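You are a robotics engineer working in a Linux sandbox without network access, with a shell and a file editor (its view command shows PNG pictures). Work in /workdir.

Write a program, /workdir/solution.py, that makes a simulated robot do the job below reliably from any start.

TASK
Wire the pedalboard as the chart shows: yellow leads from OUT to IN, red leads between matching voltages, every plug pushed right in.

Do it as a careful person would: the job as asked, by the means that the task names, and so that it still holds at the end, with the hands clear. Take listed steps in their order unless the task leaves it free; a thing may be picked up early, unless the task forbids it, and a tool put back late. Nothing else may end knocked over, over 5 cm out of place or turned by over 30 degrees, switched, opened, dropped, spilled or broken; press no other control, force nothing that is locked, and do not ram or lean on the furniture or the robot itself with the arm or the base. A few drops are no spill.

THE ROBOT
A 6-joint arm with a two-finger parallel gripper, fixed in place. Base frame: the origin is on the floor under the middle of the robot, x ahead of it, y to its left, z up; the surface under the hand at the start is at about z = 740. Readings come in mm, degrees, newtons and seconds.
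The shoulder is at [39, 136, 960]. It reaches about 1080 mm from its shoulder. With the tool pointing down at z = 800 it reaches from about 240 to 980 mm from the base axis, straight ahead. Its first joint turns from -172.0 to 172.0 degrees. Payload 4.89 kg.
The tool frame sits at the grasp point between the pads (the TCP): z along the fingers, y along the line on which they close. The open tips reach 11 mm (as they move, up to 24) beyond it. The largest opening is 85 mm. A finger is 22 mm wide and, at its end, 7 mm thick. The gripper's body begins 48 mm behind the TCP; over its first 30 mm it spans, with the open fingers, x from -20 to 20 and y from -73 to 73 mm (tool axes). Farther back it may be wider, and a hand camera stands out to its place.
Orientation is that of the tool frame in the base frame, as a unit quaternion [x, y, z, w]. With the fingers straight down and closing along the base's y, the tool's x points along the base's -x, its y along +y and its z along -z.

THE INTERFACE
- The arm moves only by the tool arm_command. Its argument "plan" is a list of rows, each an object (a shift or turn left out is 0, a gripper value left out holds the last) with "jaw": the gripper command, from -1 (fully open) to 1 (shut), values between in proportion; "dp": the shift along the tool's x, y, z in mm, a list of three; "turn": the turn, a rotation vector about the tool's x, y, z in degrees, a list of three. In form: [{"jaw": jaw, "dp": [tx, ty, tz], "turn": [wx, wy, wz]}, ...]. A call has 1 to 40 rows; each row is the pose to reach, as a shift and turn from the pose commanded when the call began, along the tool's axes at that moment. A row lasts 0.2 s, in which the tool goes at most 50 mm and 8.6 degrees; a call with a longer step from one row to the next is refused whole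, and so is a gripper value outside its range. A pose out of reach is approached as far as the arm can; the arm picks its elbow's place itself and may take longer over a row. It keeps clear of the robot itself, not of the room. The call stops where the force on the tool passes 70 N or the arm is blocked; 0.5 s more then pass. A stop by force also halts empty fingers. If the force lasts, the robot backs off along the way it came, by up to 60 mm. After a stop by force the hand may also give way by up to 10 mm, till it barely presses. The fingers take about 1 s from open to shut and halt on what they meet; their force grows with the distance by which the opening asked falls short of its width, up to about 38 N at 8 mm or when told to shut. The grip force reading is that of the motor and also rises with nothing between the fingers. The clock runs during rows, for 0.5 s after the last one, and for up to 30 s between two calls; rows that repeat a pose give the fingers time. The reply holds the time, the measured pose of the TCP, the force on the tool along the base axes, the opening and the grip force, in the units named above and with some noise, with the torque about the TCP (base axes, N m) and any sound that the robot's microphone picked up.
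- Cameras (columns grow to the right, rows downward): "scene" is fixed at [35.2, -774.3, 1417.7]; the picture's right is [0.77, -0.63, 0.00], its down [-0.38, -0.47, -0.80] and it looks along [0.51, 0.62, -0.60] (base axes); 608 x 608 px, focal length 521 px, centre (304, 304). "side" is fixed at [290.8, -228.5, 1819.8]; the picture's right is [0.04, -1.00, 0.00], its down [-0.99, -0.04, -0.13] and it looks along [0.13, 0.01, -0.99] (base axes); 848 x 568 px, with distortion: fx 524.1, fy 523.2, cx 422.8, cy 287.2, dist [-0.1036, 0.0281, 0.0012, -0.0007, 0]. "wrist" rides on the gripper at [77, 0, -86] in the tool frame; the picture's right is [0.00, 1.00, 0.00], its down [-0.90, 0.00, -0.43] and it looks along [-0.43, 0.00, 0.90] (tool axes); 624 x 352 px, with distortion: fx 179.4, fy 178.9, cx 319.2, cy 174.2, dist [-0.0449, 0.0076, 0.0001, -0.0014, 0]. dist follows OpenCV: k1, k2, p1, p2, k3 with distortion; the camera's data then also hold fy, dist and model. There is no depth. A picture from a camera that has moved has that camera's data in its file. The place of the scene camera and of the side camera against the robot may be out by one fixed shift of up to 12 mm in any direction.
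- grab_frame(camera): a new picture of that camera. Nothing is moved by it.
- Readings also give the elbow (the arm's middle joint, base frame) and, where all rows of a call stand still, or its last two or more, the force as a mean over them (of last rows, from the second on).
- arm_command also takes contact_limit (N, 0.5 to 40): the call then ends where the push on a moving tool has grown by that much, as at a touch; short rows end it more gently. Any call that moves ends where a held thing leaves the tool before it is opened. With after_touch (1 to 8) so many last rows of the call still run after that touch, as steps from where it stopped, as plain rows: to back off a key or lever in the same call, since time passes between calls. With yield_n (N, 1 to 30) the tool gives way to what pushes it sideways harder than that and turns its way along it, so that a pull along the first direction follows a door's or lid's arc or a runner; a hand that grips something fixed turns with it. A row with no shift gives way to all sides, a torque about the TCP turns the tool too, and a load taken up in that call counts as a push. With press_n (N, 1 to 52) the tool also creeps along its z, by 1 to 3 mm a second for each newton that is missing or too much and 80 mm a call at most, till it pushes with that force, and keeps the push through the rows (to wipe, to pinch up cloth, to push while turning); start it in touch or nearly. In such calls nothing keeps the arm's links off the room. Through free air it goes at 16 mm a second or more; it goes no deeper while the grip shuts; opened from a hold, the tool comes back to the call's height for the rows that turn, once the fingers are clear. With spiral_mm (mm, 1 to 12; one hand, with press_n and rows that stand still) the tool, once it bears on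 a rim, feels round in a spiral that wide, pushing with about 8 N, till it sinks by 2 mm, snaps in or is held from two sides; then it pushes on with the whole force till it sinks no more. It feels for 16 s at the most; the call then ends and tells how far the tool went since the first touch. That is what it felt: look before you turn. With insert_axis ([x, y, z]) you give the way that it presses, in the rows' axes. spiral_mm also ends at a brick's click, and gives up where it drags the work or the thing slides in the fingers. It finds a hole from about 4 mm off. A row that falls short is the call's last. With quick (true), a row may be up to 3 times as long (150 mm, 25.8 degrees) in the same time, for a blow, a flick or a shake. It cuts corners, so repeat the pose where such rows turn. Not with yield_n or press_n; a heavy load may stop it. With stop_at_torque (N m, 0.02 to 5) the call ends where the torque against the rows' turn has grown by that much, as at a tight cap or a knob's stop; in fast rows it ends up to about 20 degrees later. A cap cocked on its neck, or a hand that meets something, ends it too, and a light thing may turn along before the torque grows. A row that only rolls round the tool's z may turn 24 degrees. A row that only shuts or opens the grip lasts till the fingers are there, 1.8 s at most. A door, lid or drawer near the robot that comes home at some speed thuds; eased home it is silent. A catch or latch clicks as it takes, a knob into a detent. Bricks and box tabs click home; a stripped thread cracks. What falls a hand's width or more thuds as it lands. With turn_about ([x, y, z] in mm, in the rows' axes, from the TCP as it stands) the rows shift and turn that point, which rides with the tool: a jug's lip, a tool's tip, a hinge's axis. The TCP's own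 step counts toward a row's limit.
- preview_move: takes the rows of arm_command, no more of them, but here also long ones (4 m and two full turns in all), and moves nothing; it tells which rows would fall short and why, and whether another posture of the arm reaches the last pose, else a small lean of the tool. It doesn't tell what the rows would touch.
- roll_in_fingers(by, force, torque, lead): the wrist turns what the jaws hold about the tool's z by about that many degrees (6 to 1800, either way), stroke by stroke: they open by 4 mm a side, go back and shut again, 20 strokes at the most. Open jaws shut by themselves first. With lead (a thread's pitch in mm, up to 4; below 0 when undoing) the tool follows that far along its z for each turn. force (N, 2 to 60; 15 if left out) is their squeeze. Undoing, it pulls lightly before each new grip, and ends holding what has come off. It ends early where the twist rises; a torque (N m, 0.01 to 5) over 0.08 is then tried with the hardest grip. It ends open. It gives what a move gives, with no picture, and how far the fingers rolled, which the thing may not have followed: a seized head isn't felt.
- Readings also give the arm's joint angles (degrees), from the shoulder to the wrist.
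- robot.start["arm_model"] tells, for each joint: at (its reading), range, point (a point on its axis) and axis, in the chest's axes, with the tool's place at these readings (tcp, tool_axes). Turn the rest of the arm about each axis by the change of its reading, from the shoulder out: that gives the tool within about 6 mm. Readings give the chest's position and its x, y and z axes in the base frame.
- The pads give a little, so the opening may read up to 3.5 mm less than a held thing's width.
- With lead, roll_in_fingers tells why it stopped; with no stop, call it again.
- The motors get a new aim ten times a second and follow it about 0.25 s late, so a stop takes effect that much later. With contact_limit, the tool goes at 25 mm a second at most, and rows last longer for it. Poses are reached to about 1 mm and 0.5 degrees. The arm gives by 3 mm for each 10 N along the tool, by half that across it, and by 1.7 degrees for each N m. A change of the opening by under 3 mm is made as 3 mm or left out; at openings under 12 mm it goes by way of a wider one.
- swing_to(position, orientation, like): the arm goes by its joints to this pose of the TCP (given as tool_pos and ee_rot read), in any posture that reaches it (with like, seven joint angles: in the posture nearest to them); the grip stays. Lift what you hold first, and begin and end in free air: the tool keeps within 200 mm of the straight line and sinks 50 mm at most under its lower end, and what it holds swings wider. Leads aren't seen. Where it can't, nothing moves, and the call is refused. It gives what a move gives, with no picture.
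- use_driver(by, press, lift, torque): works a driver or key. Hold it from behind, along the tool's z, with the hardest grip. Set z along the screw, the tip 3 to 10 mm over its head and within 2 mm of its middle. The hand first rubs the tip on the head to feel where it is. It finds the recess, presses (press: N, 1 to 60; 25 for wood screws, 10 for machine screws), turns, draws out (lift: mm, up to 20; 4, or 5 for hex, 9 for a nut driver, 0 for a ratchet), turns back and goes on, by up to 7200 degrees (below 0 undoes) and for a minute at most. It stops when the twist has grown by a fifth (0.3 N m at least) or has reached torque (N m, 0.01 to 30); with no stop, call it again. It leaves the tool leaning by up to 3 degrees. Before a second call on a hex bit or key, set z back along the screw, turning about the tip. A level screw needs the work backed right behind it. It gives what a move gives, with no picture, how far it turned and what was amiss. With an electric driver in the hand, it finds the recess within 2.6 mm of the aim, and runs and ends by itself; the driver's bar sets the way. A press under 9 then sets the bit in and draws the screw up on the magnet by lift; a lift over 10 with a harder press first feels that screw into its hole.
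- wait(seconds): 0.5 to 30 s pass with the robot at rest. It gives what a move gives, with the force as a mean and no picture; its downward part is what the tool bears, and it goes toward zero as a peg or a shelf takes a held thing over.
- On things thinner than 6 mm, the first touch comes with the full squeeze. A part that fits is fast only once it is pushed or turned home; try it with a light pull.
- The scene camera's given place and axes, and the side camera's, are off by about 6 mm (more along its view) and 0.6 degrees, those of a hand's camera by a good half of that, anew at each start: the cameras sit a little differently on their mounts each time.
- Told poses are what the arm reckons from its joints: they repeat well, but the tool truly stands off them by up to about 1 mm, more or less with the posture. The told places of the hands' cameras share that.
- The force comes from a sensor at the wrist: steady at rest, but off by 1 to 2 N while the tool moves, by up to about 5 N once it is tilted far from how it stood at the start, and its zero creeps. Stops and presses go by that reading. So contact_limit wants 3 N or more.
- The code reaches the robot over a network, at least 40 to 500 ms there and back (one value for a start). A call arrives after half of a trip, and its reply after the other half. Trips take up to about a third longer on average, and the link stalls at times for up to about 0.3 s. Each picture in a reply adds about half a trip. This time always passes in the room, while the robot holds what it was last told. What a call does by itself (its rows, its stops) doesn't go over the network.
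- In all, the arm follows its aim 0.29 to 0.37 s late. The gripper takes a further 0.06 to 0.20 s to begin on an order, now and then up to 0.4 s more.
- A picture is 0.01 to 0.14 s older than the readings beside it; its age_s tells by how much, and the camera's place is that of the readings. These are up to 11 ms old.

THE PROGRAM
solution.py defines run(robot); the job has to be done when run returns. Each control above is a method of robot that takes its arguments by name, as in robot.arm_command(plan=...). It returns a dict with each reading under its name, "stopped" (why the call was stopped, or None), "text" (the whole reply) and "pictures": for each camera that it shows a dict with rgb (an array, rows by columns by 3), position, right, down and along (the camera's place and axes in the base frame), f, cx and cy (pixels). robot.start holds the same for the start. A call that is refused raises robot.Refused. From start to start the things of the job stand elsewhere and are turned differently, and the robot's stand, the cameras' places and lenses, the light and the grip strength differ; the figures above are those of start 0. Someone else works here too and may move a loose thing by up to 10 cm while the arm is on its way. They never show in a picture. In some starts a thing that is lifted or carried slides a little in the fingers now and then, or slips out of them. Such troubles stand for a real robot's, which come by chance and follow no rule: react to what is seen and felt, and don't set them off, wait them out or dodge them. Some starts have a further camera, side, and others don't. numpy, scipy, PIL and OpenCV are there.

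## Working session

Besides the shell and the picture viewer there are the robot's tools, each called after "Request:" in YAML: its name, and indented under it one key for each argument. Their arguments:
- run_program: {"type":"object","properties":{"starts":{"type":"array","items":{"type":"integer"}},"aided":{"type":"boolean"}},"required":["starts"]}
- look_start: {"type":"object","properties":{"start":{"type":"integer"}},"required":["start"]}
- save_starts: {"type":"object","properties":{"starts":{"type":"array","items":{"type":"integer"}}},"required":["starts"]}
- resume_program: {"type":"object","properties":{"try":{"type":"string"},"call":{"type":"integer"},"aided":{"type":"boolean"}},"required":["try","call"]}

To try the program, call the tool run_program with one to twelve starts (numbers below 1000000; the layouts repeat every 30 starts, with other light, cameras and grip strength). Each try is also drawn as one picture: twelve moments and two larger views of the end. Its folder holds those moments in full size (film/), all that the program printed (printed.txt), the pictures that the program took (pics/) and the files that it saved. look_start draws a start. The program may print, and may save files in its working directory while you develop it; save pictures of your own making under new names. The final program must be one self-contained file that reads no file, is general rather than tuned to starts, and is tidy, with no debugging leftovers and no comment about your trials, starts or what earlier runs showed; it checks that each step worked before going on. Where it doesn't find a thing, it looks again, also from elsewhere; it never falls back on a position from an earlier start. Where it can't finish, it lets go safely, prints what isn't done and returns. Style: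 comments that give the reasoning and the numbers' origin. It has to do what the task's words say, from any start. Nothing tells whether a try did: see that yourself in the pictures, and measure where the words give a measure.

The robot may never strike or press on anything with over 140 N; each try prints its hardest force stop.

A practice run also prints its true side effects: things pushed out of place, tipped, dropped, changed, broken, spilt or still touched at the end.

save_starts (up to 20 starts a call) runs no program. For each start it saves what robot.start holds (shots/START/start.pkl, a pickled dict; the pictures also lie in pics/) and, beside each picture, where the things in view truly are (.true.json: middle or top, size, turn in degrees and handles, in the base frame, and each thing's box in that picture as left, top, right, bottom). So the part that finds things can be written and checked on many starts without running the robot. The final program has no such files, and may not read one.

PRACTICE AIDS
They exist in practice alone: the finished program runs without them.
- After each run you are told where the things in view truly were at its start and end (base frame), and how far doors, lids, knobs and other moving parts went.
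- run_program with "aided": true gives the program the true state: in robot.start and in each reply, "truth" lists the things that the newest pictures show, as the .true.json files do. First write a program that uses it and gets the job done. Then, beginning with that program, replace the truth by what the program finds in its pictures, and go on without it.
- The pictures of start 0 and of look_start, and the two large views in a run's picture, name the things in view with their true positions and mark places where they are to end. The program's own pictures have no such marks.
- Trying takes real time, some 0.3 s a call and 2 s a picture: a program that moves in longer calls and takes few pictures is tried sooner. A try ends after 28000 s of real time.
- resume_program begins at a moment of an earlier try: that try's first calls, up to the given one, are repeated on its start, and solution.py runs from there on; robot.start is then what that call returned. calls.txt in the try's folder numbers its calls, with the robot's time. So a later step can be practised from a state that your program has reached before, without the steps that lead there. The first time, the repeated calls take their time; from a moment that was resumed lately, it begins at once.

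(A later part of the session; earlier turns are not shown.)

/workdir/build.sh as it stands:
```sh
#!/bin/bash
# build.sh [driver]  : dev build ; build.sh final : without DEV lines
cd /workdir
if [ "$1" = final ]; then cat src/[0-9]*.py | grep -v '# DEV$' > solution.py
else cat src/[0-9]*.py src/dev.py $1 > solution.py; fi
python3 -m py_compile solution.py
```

Request:
resume_program:
  try: "022_start46"
  call: 313
  aided: true

```text
start 46: the program ran to its end; ended at 1117 s after 287 calls; force stops 0; side effects: none; picture: runs/024_start46/film.png
truly, at the start (base frame, mm): yellow patch lead middle [604.0, -448.0, 744.0]; yellow patch plug middle [553.0, -383.0, 747.0], turned 43.0 degrees; yellow patch plug middle [592.0, -366.0, 747.0], turned -174.0 degrees; yellow patch lead middle [711.0, -460.0, 744.0]; yellow patch plug middle [679.0, -383.0, 747.0], turned 29.0 degrees; yellow patch plug middle [720.0, -377.0, 747.0], turned 172.0 degrees; yellow patch lead middle [833.0, -449.0, 744.0]; yellow patch plug middle [776.0, -389.0, 747.0], turned 49.0 degrees; yellow patch plug middle [813.0, -368.0, 747.0], turned -168.0 degrees; red power lead middle [649.0, 385.0, 742.0]; red power plug middle [646.0, 288.0, 746.0], turned 17.0 degrees; red power plug middle [688.0, 297.0, 746.0], turned 175.0 degrees; red power lead middle [657.0, 301.0, 743.0]; red power plug middle [635.0, 210.0, 746.0], turned 1.0 degrees; red power plug middle [676.0, 205.0, 746.0], turned 168.0 degrees; red power lead middle [803.0, 220.0, 742.0]
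truly, at the end (base frame, mm): yellow patch lead middle [673.0, 22.0, 838.0]; yellow patch plug middle [672.0, 23.0, 811.0], turned 18.0 degrees; yellow patch plug middle [675.0, 67.0, 811.0], turned 6.0 degrees; yellow patch lead middle [650.0, -76.0, 869.0]; yellow patch plug middle [665.0, -83.0, 811.0], turned 8.0 degrees; yellow patch plug middle [668.0, -37.0, 811.0], turned 2.0 degrees; yellow patch lead middle [663.0, -166.0, 892.0]; yellow patch plug middle [657.0, -188.0, 812.0], turned 5.0 degrees; yellow patch plug middle [660.0, -143.0, 811.0], turned 2.0 degrees; red power lead middle [703.0, -211.0, 816.0]; red power plug middle [655.0, -219.0, 820.0], turned 174.0 degrees; red power plug middle [737.0, -156.0, 819.0], turned 89.0 degrees; red power lead middle [719.0, 5.0, 871.0]; red power plug middle [741.0, -95.0, 820.0], turned -139.0 degrees; red power plug middle [677.0, 97.0, 819.0], turned 180.0 degrees; red power lead middle [725.0, 22.0, 836.0]
[]
```

```bash
cd /workdir && grep -E "^(ang|GRASP|HOLD|PROBE|STANDING|FELT|SETBACK|LAY|TURNED|INSPECT|FIT 3|PUT)|leant|heard|stopped" runs/024_start46/log.txt | cut -c1-150 | head -90
```

```text
ang 55.681887438569746
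HOLD 0.375 
STANDING TREMOLO DC 0 -4.875 0.3 0.94 
FELT 2.5
STANDING TREMOLO DC 0 -4.375 -0.0 0.96 
FELT 2.7
STANDING TREMOLO DC 0 -3.875 -0.4 0.95 
FELT 2.6
STANDING TREMOLO DC 0 -4.125 -0.2 0.97 
HOLD -2.625 
PROBE 0 0 2.0 [-0.1 -0.1 -4.2] [2.5 1.9 6.7]
HOLD -0.375 
STANDING TREMOLO DC 0 -2.875 0.0 0.92 
   t662 (7.0/0.0) 3r  p [671.8, -8.7, 861.8] F [-2.8, -0.5, 12.6] w 6.8 e5.8/0.50 ['heard: snap']
FELT 3.6
STANDING TREMOLO DC 0 -1.125 -0.2 0.9 
FIT 3 (-265 -9 -60.6 az267 el0 q1.00)
GRASP 10.1 [263.  54.  -0.] 36.0 True err [ 0.8 -0.5  0.7] at [-266.   -9.  -60.] tilt 90
LAY (-386 76 -59.5 az71 el0 q1.00)
HOLD -0.125 true: out -0.4 up -0.6 tilt 1
PROBE 0 0 1.3 [-0.2 -0.2 -2.7] [-1.   0.1  8.2]
HOLD 0.125 true: out -0.1 up -1.4 tilt 1
STANDING ECHO DC 0 -3.875 0.2 1.04 err [ 0.1  0.1 -0.9] at [-159.   -0.   18.] tilt 1
   t723 (4.1/0.0) 3r  p [678.3, 96.4, 858.8] F [-1.0, -1.0, 16.9] w 7.5 e5.8/0.48 ['heard: snap']
FELT 0.6
STANDING ECHO DC 0 -0.375 0.1 1.03 err [0.1 0.1 0.6] at [-159.   -0.   13.] tilt 1
FIT 3 (-367 105 -60.5 az73 el-2 q0.99)
GRASP 4.1 [68. 42.  0.] 48.0 True err [0.4 0.2 0.7] at [-367.  105.  -60.] tilt 90
TURNED (-393 50 -57.2 az77 el-0 q1.00)
FIT 3 (-381 51 -60.4 az87 el0 q1.01)
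GRASP 7.6 [83. 48.  0.] 42.0 True err [ 0.6 -0.4  0.7] at [-382.   51.  -60.] tilt 90
HOLD 1.125 true: out -0.4 up -1.8 tilt 5
PROBE 0 0 0.5 [ 0.   0.9 -1.7] [-0.5  3.1 11.9]
HOLD -0.375 true: out -0.2 up -0.2 tilt 5
PROBE -2.5 0 2.0 [ 0.1  2.  -3.6] [ 1.9 -1.   7.4]
HOLD -0.125 true: out -0.4 up -0.3 tilt 4
STANDING 12V 0 -2.375 -0.4 1.04 err [ 2.5 -0.1  0.6] at [28. 77. 15.] tilt 4
   t840 (2.4/0.0) 3r  p [742.2, -95.8, 862.4] F [-0.2, 0.2, 14.6] w 6.8 e7.0/0.58 ['heard: snap']
FELT 4.2
STANDING 12V 0 -1.125 0.2 1.03 err [ 1.5 -0.1  0.3] at [29. 77. 14.] tilt 3
FIT 3 (-358 -4 -60.3 az285 el2 q1.00)
GRASP 10.1 [281.  54.  -0.] 36.0 True err [ 1.  -1.   0.7] at [-359.   -3.  -60.] tilt 90
LAY (289 211 -59.5 az304 el0 q1.00)
HOLD -0.375 true: out 0.7 up -0.8 tilt 3
PROBE 0 0 1.7 [-0.1  0.3 -2.8] [0.3 1.2 8.3]
HOLD -0.125 true: out -0.2 up -1.4 tilt 1
STANDING 9V 0 -5.375 0.1 1.0 err [ 0.3 -0.4  1.6] at [90. 77. 17.] tilt 1
   t908 (4.7/0.0) 3r  p [736.4, -157.6, 860.5] F [-0.3, -0.8, 15.0] w 7.2 e5.9/0.72 ['heard: snap']
FELT 2.3
STANDING 9V 0 -1.625 -0.0 1.02 err [0.3 0.6 1.8] at [90. 76. 13.] tilt 2
FIT 3 (285 235 -59.8 az316 el-0 q1.02)
GRASP 5.4 [312.  32.  -0.] 58.0 True err [ 0.7 -0.5  0.7] at [284. 235. -60.] tilt 90
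TURNED (296 201 -56.6 az301 el-0 q1.00)
FIT 3 (296 201 -60.4 az303 el2 q1.01)
GRASP 2.3 [300.  32.  -0.] 58.0 True err [ 1.5 -1.   0.7] at [295. 202. -60.] tilt 90
HOLD 0.625 true: out 0.4 up -0.1 tilt 3
PROBE 0 0 1.9 [ 0.   0.3 -3.1] [-0.3  1.   7.8]
HOLD 0.125 true: out -0.2 up -0.6 tilt 1
STANDING FUZZ DC 0 -4.125 -0.1 0.7 err [1.2 0.1 0.3] at [157.  -0.  17.] tilt 1
   t1019 (5.7/0.0) 3r  p [656.9, -219.3, 861.5] F [-0.6, 0.1, 17.7] w 7.2 e8.3/0.54 ['heard: snap']
FELT 3.3
STANDING FUZZ DC 0 -0.375 -0.0 0.67 err [ 0.2  0.1 -0.4] at [158.  -0.  14.] tilt 2
STANDING ECHO IN 0 -3.125 1.5 0.5 err [ 0.1 -0.   3.3] at [-128.    0.    5.] tilt 0
STANDING TREMOLO OUT 0 -2.125 0.6 0.29 err [ 1.6 -0.1  2.3] at [-84.   0.   5.] tilt 0
STANDING TREMOLO DC 0 -2.625 0.6 0.61 
STANDING ECHO DC 0 -2.875 0.8 0.57 err [0.1 0.1 3.1] at [-159.   -0.   13.] tilt 1
INSPECT ECHO IN 3.125 1
INSPECT TREMOLO OUT 2.125 0
STANDING ECHO IN 0 -24.875 -7.1 0.24 
STANDING TREMOLO IN 0 -3.125 -0.2 0.44 err [ 1.4 -0.3  3.3] at [-24.   0.   5.] tilt 0
STANDING DRIVE OUT 0 -9.875 -2.9 0.17 err [ 1.  -0.5 10.1] at [22.  0.  5.] tilt 0
STANDING ECHO DC 0 -0.375 0.2 0.71 err [0.1 0.1 0.6] at [-159.   -0.   13.] tilt 1
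INSPECT TREMOLO IN 3.125 1
STANDING ECHO IN 0 -23.375 -6.8 0.13 err [ 0.1 -0.  23.6] at [-128.    0.    5.] tilt 0
STANDING TREMOLO OUT 0 -25.625 -8.6 0.22 
STANDING DRIVE OUT 0 -4.125 2.7 0.18 err [ 1.  -0.5  4.3] at [22.  0.  5.] tilt 0
STANDING DRIVE IN 0 -3.375 0.7 0.44 err [0.7 0.4 3.6] at [82. -0.  5.] tilt 0
STANDING DRIVE DC 0 -2.125 0.9 0.62 
STANDING TREMOLO DC 0 -2.375 0.4 0.36 
INSPECT DRIVE OUT 4.125 1
INSPECT DRIVE IN 3.375 0
STANDING DRIVE IN 0 -2.875 0.6 0.49 err [0.7 0.4 3.1] at [82. -0.  5.] tilt 0
STANDING FUZZ OUT 0 -4.625 -0.2 0.49 err [1.2 0.2 3.8] at [127.  -0.   6.] tilt 0
STANDING DRIVE DC 0 -1.375 -0.0 0.7 
STANDING FUZZ DC 0 -2.375 1.1 -0.1 err [0.2 0.1 1.6] at [158.  -0.  14.] tilt 2
STANDING TREMOLO OUT 0 -0.875 -5.4 0.57 err [ 1.6 -0.1  1.1] at [-84.   0.   5.] tilt 0
STANDING TREMOLO IN 0 -0.875 -0.6 0.85 err [ 1.4 -0.3  1.1] at [-24.   0.   5.] tilt 0
STANDING DRIVE OUT 0 -0.875 -0.3 0.67 err [ 1.  -0.5  1.1] at [22.  0.  5.] tilt 0
STANDING DRIVE IN 0 -0.875 -0.1 0.83 err [0.7 0.4 1.1] at [82. -0.  5.] tilt 0
STANDING FUZZ OUT 0 -2.125 -1.3 0.87 err [1.2 0.2 1.3] at [127.  -0.   6.] tilt 0
```

View /workdir/runs/024_start46/film.png

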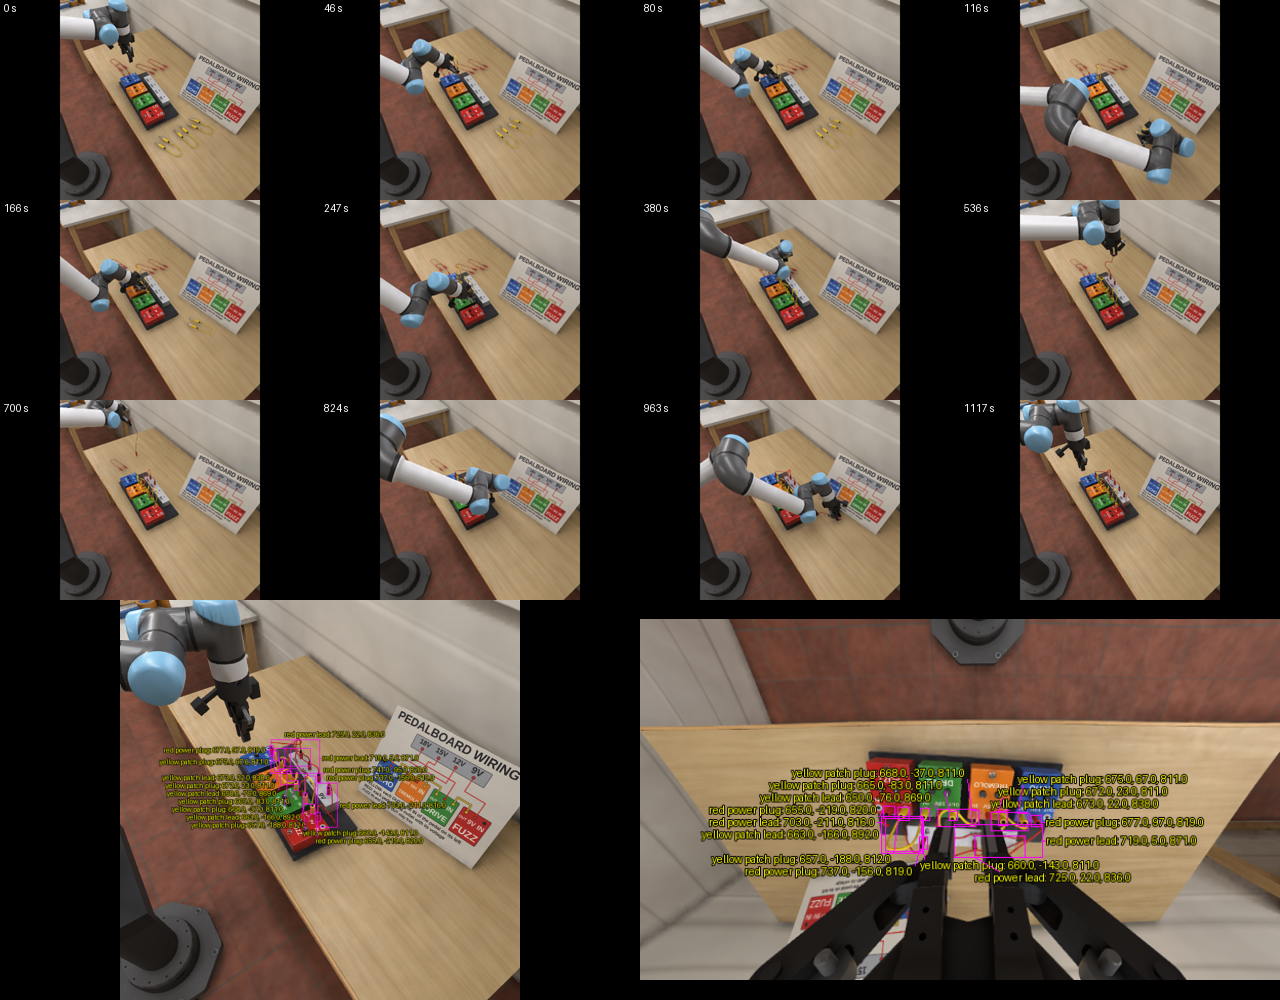

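```bash
cd /workdir && ls runs | sed 's/.*start//' | sort -n | uniq | tr '\n' ' '; cp -r src src_v6; ./build.sh d_none.py; cat d_none.py
```

```text
0 2 5 13 14 16 25 26 31 33 34 35 36 37 38 39 40 42 44 45 46 47 48 49 50 51 52 53 54 65 67 74 
```

Request:
run_program:
  starts: [41,56,57,58,59,104,76,81,95,84,60,63]
  aided: false

```text
start 41: the program ran to its end; ended at 1096 s after 515 calls; force stops 0; side effects: none; picture: runs/025_start41/film.png
truly, at the start (base frame, mm): yellow patch lead middle [565.0, -482.0, 744.0]; yellow patch plug middle [581.0, -401.0, 747.0], turned -6.0 degrees; yellow patch plug middle [619.0, -419.0, 747.0], turned 138.0 degrees; yellow patch lead middle [756.0, -472.0, 744.0]; yellow patch plug middle [725.0, -395.0, 747.0], turned 28.0 degrees; yellow patch plug middle [766.0, -389.0, 747.0], turned 171.0 degrees; yellow patch lead middle [824.0, -499.0, 744.0]; yellow patch plug middle [815.0, -417.0, 747.0], turned 12.0 degrees; yellow patch plug middle [857.0, -423.0, 747.0], turned 155.0 degrees; red power lead middle [575.0, 308.0, 742.0]; red power plug middle [570.0, 212.0, 746.0], turned 21.0 degrees; red power plug middle [612.0, 218.0, 746.0], turned 176.0 degrees; red power lead middle [733.0, 274.0, 742.0]; red power plug middle [671.0, 206.0, 746.0], turned 145.0 degrees; red power plug middle [704.0, 178.0, 746.0], turned 120.0 degrees; red power lead middle [755.0, 271.0, 745.0]
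truly, at the end (base frame, mm): yellow patch lead middle [699.0, 8.0, 891.0]; yellow patch plug middle [697.0, -14.0, 811.0], turned 1.0 degrees; yellow patch plug middle [692.0, 31.0, 811.0], turned 0.0 degrees; yellow patch lead middle [712.0, -95.0, 891.0]; yellow patch plug middle [709.0, -119.0, 811.0], turned 17.0 degrees; yellow patch plug middle [704.0, -73.0, 811.0], turned 13.0 degrees; yellow patch lead middle [716.0, -198.0, 888.0]; yellow patch plug middle [720.0, -224.0, 811.0], turned 13.0 degrees; yellow patch plug middle [715.0, -179.0, 811.0], turned 10.0 degrees; red power lead middle [754.0, -19.0, 869.0]; red power plug middle [786.0, -118.0, 819.0], turned -123.0 degrees; red power plug middle [689.0, 61.0, 819.0], turned -172.0 degrees; red power lead middle [755.0, 2.0, 849.0]; red power plug middle [702.0, -43.0, 822.0], turned 140.0 degrees; red power plug middle [780.0, -58.0, 819.0], turned -93.0 degrees; red power lead middle [724.0, -52.0, 840.0]
All seven leads are plugged in.

start 56: the program ran to its end; ended at 1790 s after 800 calls; force stops 0; side effects: none; picture: runs/025_start56/film.png
truly, at the start (base frame, mm): yellow patch lead middle [696.0, -433.0, 744.0]; yellow patch plug middle [646.0, -368.0, 747.0], turned 43.0 degrees; yellow patch plug middle [684.0, -351.0, 747.0], turned -174.0 degrees; yellow patch lead middle [753.0, -420.0, 744.0]; yellow patch plug middle [732.0, -340.0, 747.0], turned 21.0 degrees; yellow patch plug middle [774.0, -340.0, 747.0], turned 163.0 degrees; yellow patch lead middle [820.0, -424.0, 744.0]; yellow patch plug middle [806.0, -343.0, 747.0], turned 15.0 degrees; yellow patch plug middle [848.0, -346.0, 747.0], turned 158.0 degrees; red power lead middle [581.0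, 314.0, 742.0]; red power plug middle [574.0, 217.0, 746.0], turned 20.0 degrees; red power plug middle [615.0, 223.0, 746.0], turned 175.0 degrees; red power lead middle [729.0, 319.0, 742.0]; red power plug middle [682.0, 236.0, 746.0], turned 120.0 degrees; red power plug middle [720.0, 222.0, 746.0], turned -3.0 degrees; red power lead middle [817.0, 362.0, 742.0]
truly, at the end (base frame, mm): yellow patch lead middle [712.0, 50.0, 890.0]; yellow patch plug middle [707.0, 26.0, 811.0], turned 17.0 degrees; yellow patch plug middle [701.0, 71.0, 811.0], turned 17.0 degrees; yellow patch lead middle [720.0, -51.0, 889.0]; yellow patch plug middle [722.0, -79.0, 811.0], turned 18.0 degrees; yellow patch plug middle [715.0, -33.0, 811.0], turned 15.0 degrees; yellow patch lead middle [732.0, -158.0, 886.0]; yellow patch plug middle [736.0, -183.0, 811.0], turned 20.0 degrees; yellow patch plug middle [730.0, -138.0, 811.0], turned 14.0 degrees; red power lead middle [763.0, 23.0, 871.0]; red power plug middle [799.0, -75.0, 820.0], turned -124.0 degrees; red power plug middle [696.0, 101.0, 824.0], turned -170.0 degrees; red power lead middle [762.0, 40.0, 838.0]; red power plug middle [712.0, -3.0, 820.0], turned 144.0 degrees; red power plug middle [791.0, -15.0, 819.0], turned -84.0 degrees; red power lead middle [738.0, -9.0, 839.0]
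18V a move ended early (stopped in row 1: the force on the tool changed by as much as was asked; the commanded pose now lies on the row's line, as far along as the tool got)
18V a move ended early (stopped in row 1: the force on the tool changed by as much as was asked; the commanded pose now lies on the row's line, as far along as the tool got)
18V the free end of the lead in 18V was not found
18V the free end of the lead in 18V was not found
18V the free end of the lead in 18V was not found
18V the free end of the lead in 18V was not found
Not done: the lead between 18V and DRIVE DC.
Not done: the lead between ECHO DC and 12V.

start 57: the program ran to its end; ended at 1099 s after 548 calls; force stops 0; side effects: none; picture: runs/025_start57/film.png
truly, at the start (base frame, mm): yellow patch lead middle [512.0, -490.0, 744.0]; yellow patch plug middle [505.0, -407.0, 747.0], turned 10.0 degrees; yellow patch plug middle [546.0, -414.0, 747.0], turned 153.0 degrees; yellow patch lead middle [620.0, -494.0, 744.0]; yellow patch plug middle [596.0, -414.0, 747.0], turned 22.0 degrees; yellow patch plug middle [638.0, -413.0, 747.0], turned 165.0 degrees; yellow patch lead middle [758.0, -487.0, 744.0]; yellow patch plug middle [709.0, -420.0, 747.0], turned 42.0 degrees; yellow patch plug middle [748.0, -404.0, 747.0], turned -175.0 degrees; red power lead middle [417.0, 261.0, 742.0]; red power plug middle [442.0, 167.0, 746.0], turned 40.0 degrees; red power plug middle [479.0, 187.0, 746.0], turned -166.0 degrees; red power lead middle [515.0, 275.0, 742.0]; red power plug middle [530.0, 180.0, 746.0], turned 33.0 degrees; red power plug middle [569.0, 195.0, 746.0], turned -172.0 degrees; red power lead middle [629.0, 270.0, 742.0]
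truly, at the end (base frame, mm): yellow patch lead middle [560.0, -6.0, 871.0]; yellow patch plug middle [566.0, -21.0, 811.0], turned 1.0 degrees; yellow patch plug middle [560.0, 23.0, 811.0], turned -2.0 degrees; yellow patch lead middle [581.0, -102.0, 891.0]; yellow patch plug middle [581.0, -126.0, 811.0], turned 16.0 degrees; yellow patch plug middle [574.0, -81.0, 811.0], turned 15.0 degrees; yellow patch lead middle [593.0, -203.0, 888.0]; yellow patch plug middle [595.0, -230.0, 811.0], turned 16.0 degrees; yellow patch plug middle [589.0, -186.0, 811.0], turned 15.0 degrees; red power lead middle [617.0, -176.0, 854.0]; red power plug middle [600.0, -260.0, 819.0], turned 168.0 degrees; red power plug middle [666.0, -182.0, 819.0], turned -91.0 degrees; red power lead middle [621.0, -21.0, 880.0]; red power plug middle [658.0, -122.0, 819.0], turned -117.0 degrees; red power plug middle [556.0, 53.0, 820.0], turned -164.0 degrees; red power lead middle [583.0, -55.0, 855.0]
All seven leads are plugged in.

start 58: the program ran to its end; ended at 1189 s after 620 calls; force stops 0; side effects: none; picture: runs/025_start58/film.png
truly, at the start (base frame, mm): yellow patch lead middle [513.0, -348.0, 744.0]; yellow patch plug middle [496.0, -266.0, 747.0], turned 17.0 degrees; yellow patch plug middle [538.0, -268.0, 747.0], turned 161.0 degrees; yellow patch lead middle [639.0, -445.0, 744.0]; yellow patch plug middle [608.0, -368.0, 747.0], turned 27.0 degrees; yellow patch plug middle [650.0, -363.0, 747.0], turned 170.0 degrees; yellow patch lead middle [705.0, -393.0, 744.0]; yellow patch plug middle [727.0, -313.0, 747.0], turned -10.0 degrees; yellow patch plug middle [763.0, -334.0, 747.0], turned 133.0 degrees; red power lead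 middle [529.0, 246.0, 743.0]; red power plug middle [484.0, 166.0, 746.0], turned -19.0 degrees; red power plug middle [522.0, 148.0, 746.0], turned 151.0 degrees; red power lead middle [559.0, 356.0, 742.0]; red power plug middle [571.0, 261.0, 746.0], turned 31.0 degrees; red power plug middle [611.0, 275.0, 746.0], turned -177.0 degrees; red power lead middle [692.0, 340.0, 742.0]
truly, at the end (base frame, mm): yellow patch lead middle [695.0, -119.0, 875.0]; yellow patch plug middle [687.0, -166.0, 811.0], turned 3.0 degrees; yellow patch plug middle [688.0, -121.0, 811.0], turned 2.0 degrees; yellow patch lead middle [695.0, -30.0, 890.0]; yellow patch plug middle [690.0, -61.0, 811.0], turned 9.0 degrees; yellow patch plug middle [691.0, -15.0, 811.0], turned 5.0 degrees; yellow patch lead middle [697.0, 67.0, 891.0]; yellow patch plug middle [692.0, 45.0, 811.0], turned -8.0 degrees; yellow patch plug middle [694.0, 90.0, 811.0], turned -10.0 degrees; red power lead middle [764.0, -195.0, 840.0]; red power plug middle [765.0, -130.0, 819.0], turned 104.0 degrees; red power plug middle [685.0, -196.0, 819.0], turned -99.0 degrees; red power lead middle [753.0, 51.0, 854.0]; red power plug middle [692.0, 15.0, 819.0], turned 138.0 degrees; red power plug middle [768.0, -10.0, 819.0], turned -100.0 degrees; red power lead middle [708.0, 6.0, 846.0]
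ECHO IN the plug sits askew in the fingers
ECHO DC no free route
ECHO DC no free route
ECHO DC no free route
ECHO DC no free route
ECHO DC no free route
ECHO DC no free route
ECHO DC no free route
ECHO DC no free route
ECHO DC no free route
ECHO DC no free route
ECHO DC no free route
ECHO DC no free route
Not done: the lead between ECHO DC and 12V.

start 59: the program ran to its end; ended at 1154 s after 497 calls; force stops 0; side effects: none; picture: runs/025_start59/film.png
truly, at the start (base frame, mm): yellow patch lead middle [638.0, -394.0, 744.0]; yellow patch plug middle [600.0, -321.0, 747.0], turned 32.0 degrees; yellow patch plug middle [641.0, -311.0, 747.0], turned 176.0 degrees; yellow patch lead middle [719.0, -380.0, 744.0]; yellow patch plug middle [697.0, -300.0, 747.0], turned 21.0 degrees; yellow patch plug middle [739.0, -300.0, 747.0], turned 164.0 degrees; yellow patch lead middle [809.0, -363.0, 744.0]; yellow patch plug middle [780.0, -285.0, 747.0], turned 26.0 degrees; yellow patch plug middle [822.0, -281.0, 747.0], turned 169.0 degrees; red power lead middle [494.0, 215.0, 742.0]; red power plug middle [529.0, 125.0, 746.0], turned -146.0 degrees; red power plug middle [563.0, 148.0, 746.0], turned -146.0 degrees; red power lead middle [680.0, 413.0, 742.0]; red power plug middle [632.0, 330.0, 746.0], turned -6.0 degrees; red power plug middle [672.0, 317.0, 746.0], turned 149.0 degrees; red power lead middle [729.0, 370.0, 742.0]
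truly, at the end (base frame, mm): yellow patch lead middle [710.0, 105.0, 873.0]; yellow patch plug middle [720.0, 91.0, 811.0], turned 12.0 degrees; yellow patch plug middle [720.0, 135.0, 811.0], turned 7.0 degrees; yellow patch lead middle [722.0, 9.0, 891.0]; yellow patch plug middle [720.0, -16.0, 812.0], turned 11.0 degrees; yellow patch plug middle [720.0, 30.0, 811.0], turned 7.0 degrees; yellow patch lead middle [732.0, -77.0, 877.0]; yellow patch plug middle [720.0, -121.0, 811.0], turned 12.0 degrees; yellow patch plug middle [720.0, -76.0, 811.0], turned 8.0 degrees; red power lead middle [751.0, -147.0, 835.0]; red power plug middle [720.0, -151.0, 819.0], turned -179.0 degrees; red power plug middle [797.0, -82.0, 819.0], turned 96.0 degrees; red power lead middle [776.0, 78.0, 871.0]; red power plug middle [797.0, -22.0, 819.0], turned -131.0 degrees; red power plug middle [720.0, 165.0, 820.0], turned -171.0 degrees; red power lead middle [781.0, 97.0, 844.0]
All seven leads are plugged in.

start 104: the program ran to its end; ended at 1211 s after 661 calls; force stops 1, the hardest at 104 N; side effects: none; picture: runs/025_start104/film.png
truly, at the start (base frame, mm): yellow patch lead middle [624.0, -540.0, 744.0]; yellow patch plug middle [601.0, -460.0, 747.0], turned 22.0 degrees; yellow patch plug middle [643.0, -459.0, 747.0], turned 165.0 degrees; yellow patch lead middle [713.0, -524.0, 744.0]; yellow patch plug middle [704.0, -442.0, 747.0], turned 12.0 degrees; yellow patch plug middle [745.0, -448.0, 747.0], turned 155.0 degrees; yellow patch lead middle [802.0, -522.0, 744.0]; yellow patch plug middle [825.0, -442.0, 747.0], turned -11.0 degrees; yellow patch plug middle [861.0, -464.0, 747.0], turned 132.0 degrees; red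 power lead middle [637.0, 216.0, 742.0]; red power plug middle [589.0, 133.0, 746.0], turned -3.0 degrees; red power plug middle [628.0, 120.0, 746.0], turned 152.0 degrees; red power lead middle [713.0, 269.0, 744.0]; red power plug middle [679.0, 181.0, 747.0], turned -178.0 degrees; red power plug middle [696.0, 180.0, 746.0], turned 175.0 degrees; red power lead middle [745.0, 249.0, 745.0]
truly, at the end (base frame, mm): yellow patch lead middle [783.0, -47.0, 891.0]; yellow patch plug middle [776.0, -69.0, 811.0], turned 0.0 degrees; yellow patch plug middle [781.0, -25.0, 811.0], turned -1.0 degrees; yellow patch lead middle [766.0, -152.0, 889.0]; yellow patch plug middle [763.0, -175.0, 811.0], turned 0.0 degrees; yellow patch plug middle [768.0, -129.0, 811.0], turned 0.0 degrees; yellow patch lead middle [758.0, -250.0, 890.0]; yellow patch plug middle [750.0, -279.0, 811.0], turned 10.0 degrees; yellow patch plug middle [755.0, -234.0, 811.0], turned 0.0 degrees; red power lead middle [828.0, -87.0, 868.0]; red power plug middle [838.0, -191.0, 819.0], turned -130.0 degrees; red power plug middle [785.0, 5.0, 819.0], turned 178.0 degrees; red power lead middle [796.0, -303.0, 818.0]; red power plug middle [831.0, -251.0, 819.0], turned -94.0 degrees; red power plug middle [746.0, -308.0, 819.0], turned -65.0 degrees; red power lead middle [786.0, -112.0, 844.0]
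9V something is in the way
9V the plug is not where it was
9V the plug is not where it was
9V the plug is not where it was
9V the plug is not where it was
9V something is in the way
9V a move ended early (stopped in row 3: the force on the tool passed its limit at 104 N (the readings are from after the stop); the commanded pose is now the measured one)
All seven leads are plugged in.

start 76: the program ran to its end; ended at 1090 s after 468 calls; force stops 0; side effects: none; picture: runs/025_start76/film.png
truly, at the start (base frame, mm): yellow patch lead middle [604.0, -448.0, 744.0]; yellow patch plug middle [553.0, -383.0, 747.0], turned 43.0 degrees; yellow patch plug middle [592.0, -366.0, 747.0], turned -174.0 degrees; yellow patch lead middle [711.0, -460.0, 744.0]; yellow patch plug middle [679.0, -383.0, 747.0], turned 29.0 degrees; yellow patch plug middle [720.0, -377.0, 747.0], turned 172.0 degrees; yellow patch lead middle [833.0, -449.0, 744.0]; yellow patch plug middle [776.0, -389.0, 747.0], turned 49.0 degrees; yellow patch plug middle [813.0, -368.0, 747.0], turned -168.0 degrees; red power lead middle [649.0, 385.0, 742.0]; red power plug middle [646.0, 288.0, 746.0], turned 17.0 degrees; red power plug middle [688.0, 297.0, 746.0], turned 175.0 degrees; red power lead middle [657.0, 301.0, 743.0]; red power plug middle [635.0, 210.0, 746.0], turned 1.0 degrees; red power plug middle [676.0, 205.0, 746.0], turned 168.0 degrees; red power lead middle [803.0, 220.0, 742.0]
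truly, at the end (base frame, mm): yellow patch lead middle [652.0, 37.0, 858.0]; yellow patch plug middle [672.0, 23.0, 811.0], turned 7.0 degrees; yellow patch plug middle [675.0, 67.0, 812.0], turned 3.0 degrees; yellow patch lead middle [691.0, -51.0, 877.0]; yellow patch plug middle [665.0, -83.0, 811.0], turned 9.0 degrees; yellow patch plug middle [668.0, -37.0, 811.0], turned 2.0 degrees; yellow patch lead middle [684.0, -154.0, 873.0]; yellow patch plug middle [657.0, -188.0, 812.0], turned 5.0 degrees; yellow patch plug middle [660.0, -143.0, 811.0], turned 1.0 degrees; red power lead middle [681.0, -172.0, 901.0]; red power plug middle [655.0, -218.0, 819.0], turned 25.0 degrees; red power plug middle [737.0, -156.0, 820.0], turned 89.0 degrees; red power lead middle [723.0, 6.0, 868.0]; red power plug middle [741.0, -95.0, 819.0], turned -126.0 degrees; red power plug middle [677.0, 97.0, 819.0], turned 178.0 degrees; red power lead middle [723.0, 23.0, 839.0]
All seven leads are plugged in.

start 81: the program ran to its end; ended at 1458 s after 752 calls; force stops 3, the hardest at 87 N; side effects: wk pedalboard was pushed out of place; picture: runs/025_start81/film.png
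truly, at the start (base frame, mm): yellow patch lead middle [538.0, -431.0, 744.0]; yellow patch plug middle [482.0, -369.0, 747.0], turned 47.0 degrees; yellow patch plug middle [520.0, -350.0, 747.0], turned -170.0 degrees; yellow patch lead middle [632.0, -438.0, 744.0]; yellow patch plug middle [581.0, -373.0, 747.0], turned 43.0 degrees; yellow patch plug middle [620.0, -356.0, 747.0], turned -174.0 degrees; yellow patch lead middle [721.0, -440.0, 744.0]; yellow patch plug middle [703.0, -359.0, 747.0], turned 18.0 degrees; yellow patch plug middle [745.0, -360.0, 747.0], turned 161.0 degrees; red power lead middle [444.0, 370.0, 742.0]; red power plug middle [442.0, 274.0, 746.0], turned 23.0 degrees; red power plug middle [483.0, 282.0, 746.0], turned 178.0 degrees; red power lead middle [540.0, 352.0, 742.0]; red power plug middle [520.0, 258.0, 746.0], turned 13.0 degrees; red power plug middle [562.0, 258.0, 746.0], turned 167.0 degrees; red power lead middle [615.0, 364.0, 742.0]
truly, at the end (base frame, mm): yellow patch lead middle [500.0, -415.0, 851.0]; yellow patch plug middle [516.0, -395.0, 820.0], turned 42.0 degrees; yellow patch plug middle [496.0, -335.0, 817.0], turned 102.0 degrees; yellow patch lead middle [553.0, -470.0, 890.0]; yellow patch plug middle [566.0, -487.0, 811.0], turned 21.0 degrees; yellow patch plug middle [545.0, -448.0, 811.0], turned 19.0 degrees; yellow patch lead middle [449.0, -299.0, 872.0]; yellow patch plug middle [465.0, -302.0, 812.0], turned 39.0 degrees; yellow patch plug middle [443.0, -263.0, 811.0], turned 36.0 degrees; red power lead middle [645.0, -504.0, 791.0]; red power plug middle [764.0, -528.0, 746.0], turned -88.0 degrees; red power plug middle [614.0, -417.0, 820.0], turned 127.0 degrees; red power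 lead middle [480.0, -316.0, 823.0]; red power plug middle [585.0, -364.0, 823.0], turned -101.0 degrees; red power plug middle [470.0, -201.0, 775.0], turned -72.0 degrees; red power lead middle [513.0, -267.0, 834.0]
9V the free end of the lead in 9V was not found
9V the plug is not where it was
9V a move ended early (stopped in row 9: the force on the tool passed its limit at 87 N (the readings are from after the stop); the commanded pose is now the measured one)
9V a move ended early (stopped in row 10: the force on the tool passed its limit at 78 N (the readings are from after the stop); the commanded pose is now the measured one)
9V a move ended early (stopped in row 10: the force on the tool passed its limit at 77 N (the readings are from after the stop); the commanded pose is now the measured one)
9V no room to take the plug
9V no room to take the plug
9V no room to take the plug
9V no room to take the plug
9V no room to take the plug
9V no room to take the plug
9V no room to take the plug
Not done: the lead between 9V and FUZZ DC.

start 95: the program ran to its end; ended at 2070 s after 1008 calls; force stops 0; side effects: none; picture: runs/025_start95/film.png
truly, at the start (base frame, mm): yellow patch lead middle [620.0, -406.0, 744.0]; yellow patch plug middle [576.0, -335.0, 747.0], turned 37.0 degrees; yellow patch plug middle [616.0, -323.0, 747.0], turned -180.0 degrees; yellow patch lead middle [674.0, -384.0, 744.0]; yellow patch plug middle [665.0, -302.0, 747.0], turned 11.0 degrees; yellow patch plug middle [707.0, -308.0, 747.0], turned 154.0 degrees; yellow patch lead middle [803.0, -422.0, 744.0]; yellow patch plug middle [766.0, -347.0, 747.0], turned 31.0 degrees; yellow patch plug middle [808.0, -339.0, 747.0], turned 174.0 degrees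; red power lead middle [584.0, 359.0, 742.0]; red power plug middle [551.0, 268.0, 746.0], turned 5.0 degrees; red power plug middle [593.0, 263.0, 746.0], turned 159.0 degrees; red power lead middle [650.0, 381.0, 742.0]; red power plug middle [635.0, 286.0, 746.0], turned 15.0 degrees; red power plug middle [677.0, 288.0, 746.0], turned 170.0 degrees; red power lead middle [878.0, 286.0, 744.0]
truly, at the end (base frame, mm): yellow patch lead middle [682.0, 97.0, 891.0]; yellow patch plug middle [675.0, 75.0, 811.0], turned 3.0 degrees; yellow patch plug middle [681.0, 119.0, 811.0], turned -2.0 degrees; yellow patch lead middle [668.0, -7.0, 891.0]; yellow patch plug middle [661.0, -31.0, 811.0], turned 5.0 degrees; yellow patch plug middle [667.0, 15.0, 811.0], turned -1.0 degrees; yellow patch lead middle [653.0, -112.0, 891.0]; yellow patch plug middle [646.0, -135.0, 811.0], turned 8.0 degrees; yellow patch plug middle [652.0, -90.0, 811.0], turned 0.0 degrees; red power lead middle [678.0, 51.0, 849.0]; red power plug middle [736.0, -48.0, 819.0], turned -114.0 degrees; red power plug middle [685.0, 149.0, 820.0], turned -26.0 degrees; red power lead middle [740.0, 72.0, 846.0]; red power plug middle [672.0, 45.0, 821.0], turned 146.0 degrees; red power plug middle [744.0, 11.0, 819.0], turned -105.0 degrees; red power lead middle [775.0, 270.0, 742.0]
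9V no free red lead was found
9V no free red lead was found
9V no free red lead was found
9V no free red lead was found
9V no free red lead was found
9V no free red lead was found
9V no free red lead was found
9V no free red lead was found
9V no free red lead was found
9V no free red lead was found
9V no free red lead was found
9V no free red lead was found
Not done: the lead between 9V and FUZZ DC.

start 84: the program ran to its end; ended at 1040 s after 523 calls; force stops 0; side effects: none; picture: runs/025_start84/film.png
truly, at the start (base frame, mm): yellow patch lead middle [493.0, -460.0, 744.0]; yellow patch plug middle [444.0, -393.0, 747.0], turned 42.0 degrees; yellow patch plug middle [483.0, -377.0, 747.0], turned -175.0 degrees; yellow patch lead middle [592.0, -486.0, 744.0]; yellow patch plug middle [569.0, -407.0, 747.0], turned 22.0 degrees; yellow patch plug middle [611.0, -405.0, 747.0], turned 165.0 degrees; yellow patch lead middle [700.0, -472.0, 744.0]; yellow patch plug middle [684.0, -390.0, 747.0], turned 17.0 degrees; yellow patch plug middle [726.0, -392.0, 747.0], turned 160.0 degrees; red power lead middle [502.0, 290.0, 744.0]; red power plug middle [442.0, 215.0, 746.0], turned 153.0 degrees; red power plug middle [479.0, 197.0, 746.0], turned 162.0 degrees; red power lead middle [483.0, 202.0, 742.0]; red power plug middle [450.0, 111.0, 746.0], turned 4.0 degrees; red power plug middle [492.0, 106.0, 746.0], turned 15.0 degrees; red power lead middle [581.0, 310.0, 742.0]
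truly, at the end (base frame, mm): yellow patch lead middle [644.0, -103.0, 891.0]; yellow patch plug middle [641.0, -124.0, 811.0], turned -4.0 degrees; yellow patch plug middle [639.0, -78.0, 811.0], turned -6.0 degrees; yellow patch lead middle [618.0, -4.0, 859.0]; yellow patch plug middle [637.0, -18.0, 811.0], turned 13.0 degrees; yellow patch plug middle [635.0, 27.0, 811.0], turned 8.0 degrees; yellow patch lead middle [642.0, -203.0, 885.0]; yellow patch plug middle [645.0, -229.0, 811.0], turned 14.0 degrees; yellow patch plug middle [643.0, -184.0, 811.0], turned 10.0 degrees; red power lead middle [672.0, -180.0, 880.0]; red power plug middle [646.0, -259.0, 819.0], turned -169.0 degrees; red power plug middle [721.0, -188.0, 819.0], turned -91.0 degrees; red power lead middle [694.0, -26.0, 866.0]; red power plug middle [718.0, -128.0, 819.0], turned -129.0 degrees; red power plug middle [634.0, 57.0, 819.0], turned -179.0 degrees; red power lead middle [692.0, -11.0, 835.0]
All seven leads are plugged in.

start 60: the program ran to its end; ended at 1081 s after 618 calls; force stops 0; side effects: none; picture: runs/025_start60/film.png
truly, at the start (base frame, mm): yellow patch lead middle [476.0, -523.0, 744.0]; yellow patch plug middle [455.0, -442.0, 747.0], turned 20.0 degrees; yellow patch plug middle [497.0, -442.0, 747.0], turned 163.0 degrees; yellow patch lead middle [595.0, -546.0, 744.0]; yellow patch plug middle [546.0, -479.0, 747.0], turned 41.0 degrees; yellow patch plug middle [585.0, -463.0, 747.0], turned -176.0 degrees; yellow patch lead middle [654.0, -468.0, 744.0]; yellow patch plug middle [663.0, -386.0, 747.0], turned -1.0 degrees; yellow patch plug middle [702.0, -401.0, 747.0], turned 142.0 degrees; red power lead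 middle [350.0, 242.0, 742.0]; red power plug middle [368.0, 147.0, 746.0], turned -160.0 degrees; red power plug middle [406.0, 164.0, 746.0], turned -159.0 degrees; red power lead middle [429.0, 192.0, 742.0]; red power plug middle [431.0, 95.0, 746.0], turned 20.0 degrees; red power plug middle [471.0, 107.0, 746.0], turned -169.0 degrees; red power lead middle [601.0, 236.0, 742.0]
truly, at the end (base frame, mm): yellow patch lead middle [527.0, -69.0, 890.0]; yellow patch plug middle [520.0, -84.0, 811.0], turned 8.0 degrees; yellow patch plug middle [521.0, -39.0, 811.0], turned 5.0 degrees; yellow patch lead middle [521.0, -272.0, 890.0]; yellow patch plug middle [519.0, -295.0, 811.0], turned 4.0 degrees; yellow patch plug middle [519.0, -250.0, 811.0], turned 4.0 degrees; yellow patch lead middle [524.0, -169.0, 891.0]; yellow patch plug middle [520.0, -190.0, 811.0], turned -9.0 degrees; yellow patch plug middle [520.0, -144.0, 811.0], turned -12.0 degrees; red power lead middle [558.0, -249.0, 832.0]; red power plug middle [519.0, -325.0, 819.0], turned 158.0 degrees; red power plug middle [596.0, -258.0, 819.0], turned -105.0 degrees; red power lead middle [578.0, -96.0, 870.0]; red power plug middle [597.0, -198.0, 819.0], turned -132.0 degrees; red power plug middle [521.0, -10.0, 820.0], turned -173.0 degrees; red power lead middle [570.0, -70.0, 860.0]
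18V no room to take the plug
18V no room to take the plug
18V no room to take the plug
18V no room to take the plug
18V the plug is not where it was
18V no room to take the plug
All seven leads are plugged in.

start 63: the program ran to its end; ended at 958 s after 479 calls; force stops 0; side effects: none; picture: runs/025_start63/film.png
truly, at the start (base frame, mm): yellow patch lead middle [592.0, -375.0, 744.0]; yellow patch plug middle [563.0, -297.0, 747.0], turned 25.0 degrees; yellow patch plug middle [605.0, -293.0, 747.0], turned 169.0 degrees; yellow patch lead middle [702.0, -498.0, 744.0]; yellow patch plug middle [685.0, -417.0, 747.0], turned 17.0 degrees; yellow patch plug middle [727.0, -419.0, 747.0], turned 160.0 degrees; yellow patch lead middle [819.0, -516.0, 744.0]; yellow patch plug middle [788.0, -439.0, 747.0], turned 27.0 degrees; yellow patch plug middle [830.0, -433.0, 747.0], turned 170.0 degrees; red power lead middle [566.0, 233.0, 742.0]; red power plug middle [515.0, 151.0, 746.0], turned -7.0 degrees; red power plug middle [555.0, 137.0, 746.0], turned 147.0 degrees; red power lead middle [662.0, 301.0, 742.0]; red power plug middle [619.0, 215.0, 746.0], turned -5.0 degrees; red power plug middle [660.0, 205.0, 746.0], turned 156.0 degrees; red power lead middle [717.0, 284.0, 742.0]
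truly, at the end (base frame, mm): yellow patch lead middle [764.0, -2.0, 891.0]; yellow patch plug middle [760.0, -23.0, 811.0], turned -6.0 degrees; yellow patch plug middle [760.0, 22.0, 811.0], turned -10.0 degrees; yellow patch lead middle [764.0, -106.0, 891.0]; yellow patch plug middle [760.0, -129.0, 811.0], turned 6.0 degrees; yellow patch plug middle [760.0, -83.0, 811.0], turned 4.0 degrees; yellow patch lead middle [769.0, -189.0, 877.0]; yellow patch plug middle [760.0, -234.0, 811.0], turned 9.0 degrees; yellow patch plug middle [760.0, -189.0, 812.0], turned 7.0 degrees; red power lead middle [807.0, -253.0, 816.0]; red power plug middle [761.0, -265.0, 820.0], turned -163.0 degrees; red power plug middle [837.0, -196.0, 820.0], turned 105.0 degrees; red power lead middle [820.0, -34.0, 868.0]; red power plug middle [837.0, -136.0, 820.0], turned -131.0 degrees; red power plug middle [760.0, 52.0, 820.0], turned -177.0 degrees; red power lead middle [821.0, -18.0, 834.0]
All seven leads are plugged in.
```

```bash
cd /workdir && for s in 41 95 56; do echo == $s; grep -E "^(STANDING (TREMOLO|ECHO) DC|FELT|INSPECT|LAY|SETBACK)|heard" runs/025_start$s/log.txt | cut -c1-110 | awk '/^LAY/{n++} n>=2' | grep -v "INSPECT.*\(IN\|OUT\) " | head -42; done
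```

```text
== 41
LAY (-263 134 -59.5 az76 el0 q1.00)
   t538 (4.2/0.0) 3r  p [778.8, -76.3, 833.7] F [-1.4, 1.0, 14.9] w 12.0 e6.4/0.52 ['heard: snap']
STANDING TREMOLO DC 0 -3.125 -0.1 0.92 
   t628 (5.2/0.0) 3r  p [701.5, -43.8, 859.6] F [-1.3, 0.4, 28.4] w 7.3 e12.5/0.99 ['heard: snap']
FELT 2.5
STANDING TREMOLO DC 0 -1.625 -0.0 0.86 
LAY (-382 87 -59.5 az69 el0 q1.00)
   t685 (3.8/0.0) 3r  p [670.7, 55.2, 835.6] F [-1.1, -0.1, 8.0] w 12.0 e3.4/0.34 ['heard: snap']
STANDING ECHO DC 0 -0.375 0.0 1.05 
   t766 (3.9/0.0) 3r  p [787.1, -138.4, 834.8] F [-2.2, 1.6, 13.8] w 12.0 e5.5/0.54 ['heard: snap']
LAY (-120 193 -59.5 az61 el0 q1.00)
   t865 (4.7/0.0) 3r  p [791.3, -195.2, 835.3] F [-1.0, 1.8, 12.5] w 12.0 e5.2/0.56 ['heard: snap']
   t999 (4.5/0.0) 3r  p [704.9, -265.1, 831.9] F [-1.4, 1.3, 6.2] w 12.0 e2.3/0.57 ['heard: snap']
STANDING TREMOLO DC 0 -4.875 0.1 0.29 
STANDING ECHO DC 0 -0.125 0.3 0.69 
STANDING TREMOLO DC 0 -4.125 -0.2 0.66 
STANDING ECHO DC 0 -1.125 -0.3 0.76 
INSPECT 18V 1.625 1
INSPECT DRIVE DC -0.125 0
INSPECT 15V None 2
INSPECT TREMOLO DC 4.125 0
INSPECT ECHO DC 0.125 0
INSPECT 12V 1.625 0
STANDING TREMOLO DC 0 -0.875 -0.6 0.41 
INSPECT 9V 1.375 2
INSPECT FUZZ DC -1.125 1
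== 95
LAY (-151 284 -59.5 az30 el0 q1.00)
   t610 (3.3/0.0) 3r  p [741.3, -6.8, 835.1] F [-0.2, 2.4, 4.9] w 11.5 e2.1/0.34 ['heard: snap']
STANDING TREMOLO DC 0 -5.375 0.2 0.79 
   t709 (6.0/0.0) 3r  p [672.9, 44.3, 860.3] F [-0.0, -0.1, 25.4] w 7.1 e10.8/0.67 ['heard: snap']
FELT 2.9
STANDING TREMOLO DC 0 -2.625 0.5 0.96 
LAY (-390 -63 -59.5 az105 el0 q1.00)
   t762 (3.7/0.0) 3r  p [700.1, 142.6, 835.0] F [0.8, 1.9, 10.9] w 12.0 e5.2/0.07 ['heard: snap']
STANDING ECHO DC 0 -1.625 -0.5 0.98 
   t839 (3.6/0.0) 3r  p [735.5, -65.9, 834.9] F [-1.5, 3.8, 12.4] w 12.0 e5.6/0.60 ['heard: snap']
SETBACK ('9V', 'FUZZ DC') no free red lead was found
SETBACK ('9V', 'FUZZ DC') no free red lead was found
SETBACK ('9V', 'FUZZ DC') no free red lead was found
SETBACK ('9V', 'FUZZ DC') no free red lead was found
SETBACK ('9V', 'FUZZ DC') no free red lead was found
SETBACK ('9V', 'FUZZ DC') no free red lead was found
STANDING TREMOLO DC 0 -5.875 0.0 0.33 
STANDING TREMOLO DC 0 -5.375 0.2 0.34 
STANDING ECHO DC 0 0.125 2.0 0.58 
STANDING TREMOLO DC 0 -0.625 2.2 0.19 
INSPECT 18V None 2
INSPECT DRIVE DC 1.125 0
INSPECT 15V None 2
INSPECT TREMOLO DC 0.625 0
INSPECT ECHO DC -0.125 0
INSPECT 12V -1.125 0
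SETBACK ('9V', 'FUZZ DC') no free red lead was found
SETBACK ('9V', 'FUZZ DC') no free red lead was found
SETBACK ('9V', 'FUZZ DC') no free red lead was found
SETBACK ('9V', 'FUZZ DC') no free red lead was found
SETBACK ('9V', 'FUZZ DC') no free red lead was found
SETBACK ('9V', 'FUZZ DC') no free red lead was found
STANDING TREMOLO DC 0 -6.125 1.1 0.31 
STANDING TREMOLO DC 0 -5.875 0.6 0.31 
STANDING ECHO DC 0 0.625 2.2 0.62 
STANDING TREMOLO DC 0 -1.125 2.9 0.11 
INSPECT 18V None 2
INSPECT DRIVE DC 1.125 0
INSPECT 15V None 2
INSPECT TREMOLO DC 1.125 0
INSPECT ECHO DC -0.625 0
INSPECT 12V 1.375 0
== 56
LAY (-261 141 -59.5 az74 el0 q1.00)
   t607 (3.0/0.0) 3r  p [793.4, -33.5, 835.0] F [0.1, 1.7, 14.3] w 12.0 e6.1/0.64 ['heard: snap']
STANDING TREMOLO DC 0 -5.375 -0.0 0.84 
   t706 (5.3/0.0) 3r  p [715.1, -1.7, 858.4] F [-4.0, 1.5, 53.5] w 8.0 e24.9/1.46 ['heard: snap']
FELT 1.7
STANDING TREMOLO DC 0 -3.875 0.1 0.91 
FELT 0.5
STANDING TREMOLO DC 0 -1.125 0.1 0.88 
LAY (-379 94 -59.5 az67 el0 q1.00)
   t792 (3.4/0.0) 3r  p [679.5, 97.3, 834.4] F [-1.0, 3.8, 13.7] w 12.0 e5.8/0.53 ['heard: snap']
STANDING ECHO DC 0 -0.875 0.3 1.01 
   t888 (5.0/0.0) 3r  p [800.2, -72.5, 860.0] F [-0.0, 1.3, 18.4] w 7.2 e8.3/0.44 ['heard: snap']
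FELT 3.5
LAY (-117 199 -59.5 az59 el0 q1.00)
   t989 (4.9/0.0) 3r  p [807.3, -149.7, 834.9] F [-0.1, 2.3, 11.2] w 11.6 e4.9/0.53 ['heard: snap']
   t1068 (4.0/0.0) 3r  p [723.2, -222.8, 829.8] F [1.2, 6.6, 12.1] w 12.0 e4.4/0.59 ['heard: snap']
STANDING TREMOLO DC 0 -1.125 -0.3 0.62 
STANDING ECHO DC 0 -0.625 0.7 0.97 
STANDING TREMOLO DC 0 -2.625 -1.3 0.47 
INSPECT 18V 2.125 2
STANDING TREMOLO DC 0 -1.375 -0.0 0.67 
INSPECT DRIVE DC 7.875 2
INSPECT 15V 0.875 0
INSPECT TREMOLO DC 1.125 0
INSPECT ECHO DC 0.625 0
STANDING TREMOLO DC 0 0.375 0.3 0.12 
INSPECT 12V 0.375 2
INSPECT 9V 1.375 0
INSPECT FUZZ DC 0.625 1
SETBACK ('18V', 'DRIVE DC') a move ended early (stopped in row 1: the force on the tool changed by as much as 
SETBACK ('18V', 'DRIVE DC') a move ended early (stopped in row 1: the force on the tool changed by as much as 
SETBACK ('18V', 'DRIVE DC') the free end of the lead in 18V was not found
SETBACK ('18V', 'DRIVE DC') the free end of the lead in 18V was not found
SETBACK ('18V', 'DRIVE DC') the free end of the lead in 18V was not found
SETBACK ('18V', 'DRIVE DC') the free end of the lead in 18V was not found
STANDING TREMOLO DC 0 -2.625 -0.7 0.26 
STANDING ECHO DC 0 -6.375 -0.1 0.77 
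STANDING ECHO DC 0 -5.625 -0.4 0.87 
INSPECT 18V -0.375 2
INSPECT 15V 0.125 0
INSPECT TREMOLO DC 2.625 0
STANDING TREMOLO DC 0 -1.375 1.9 0.24 
```

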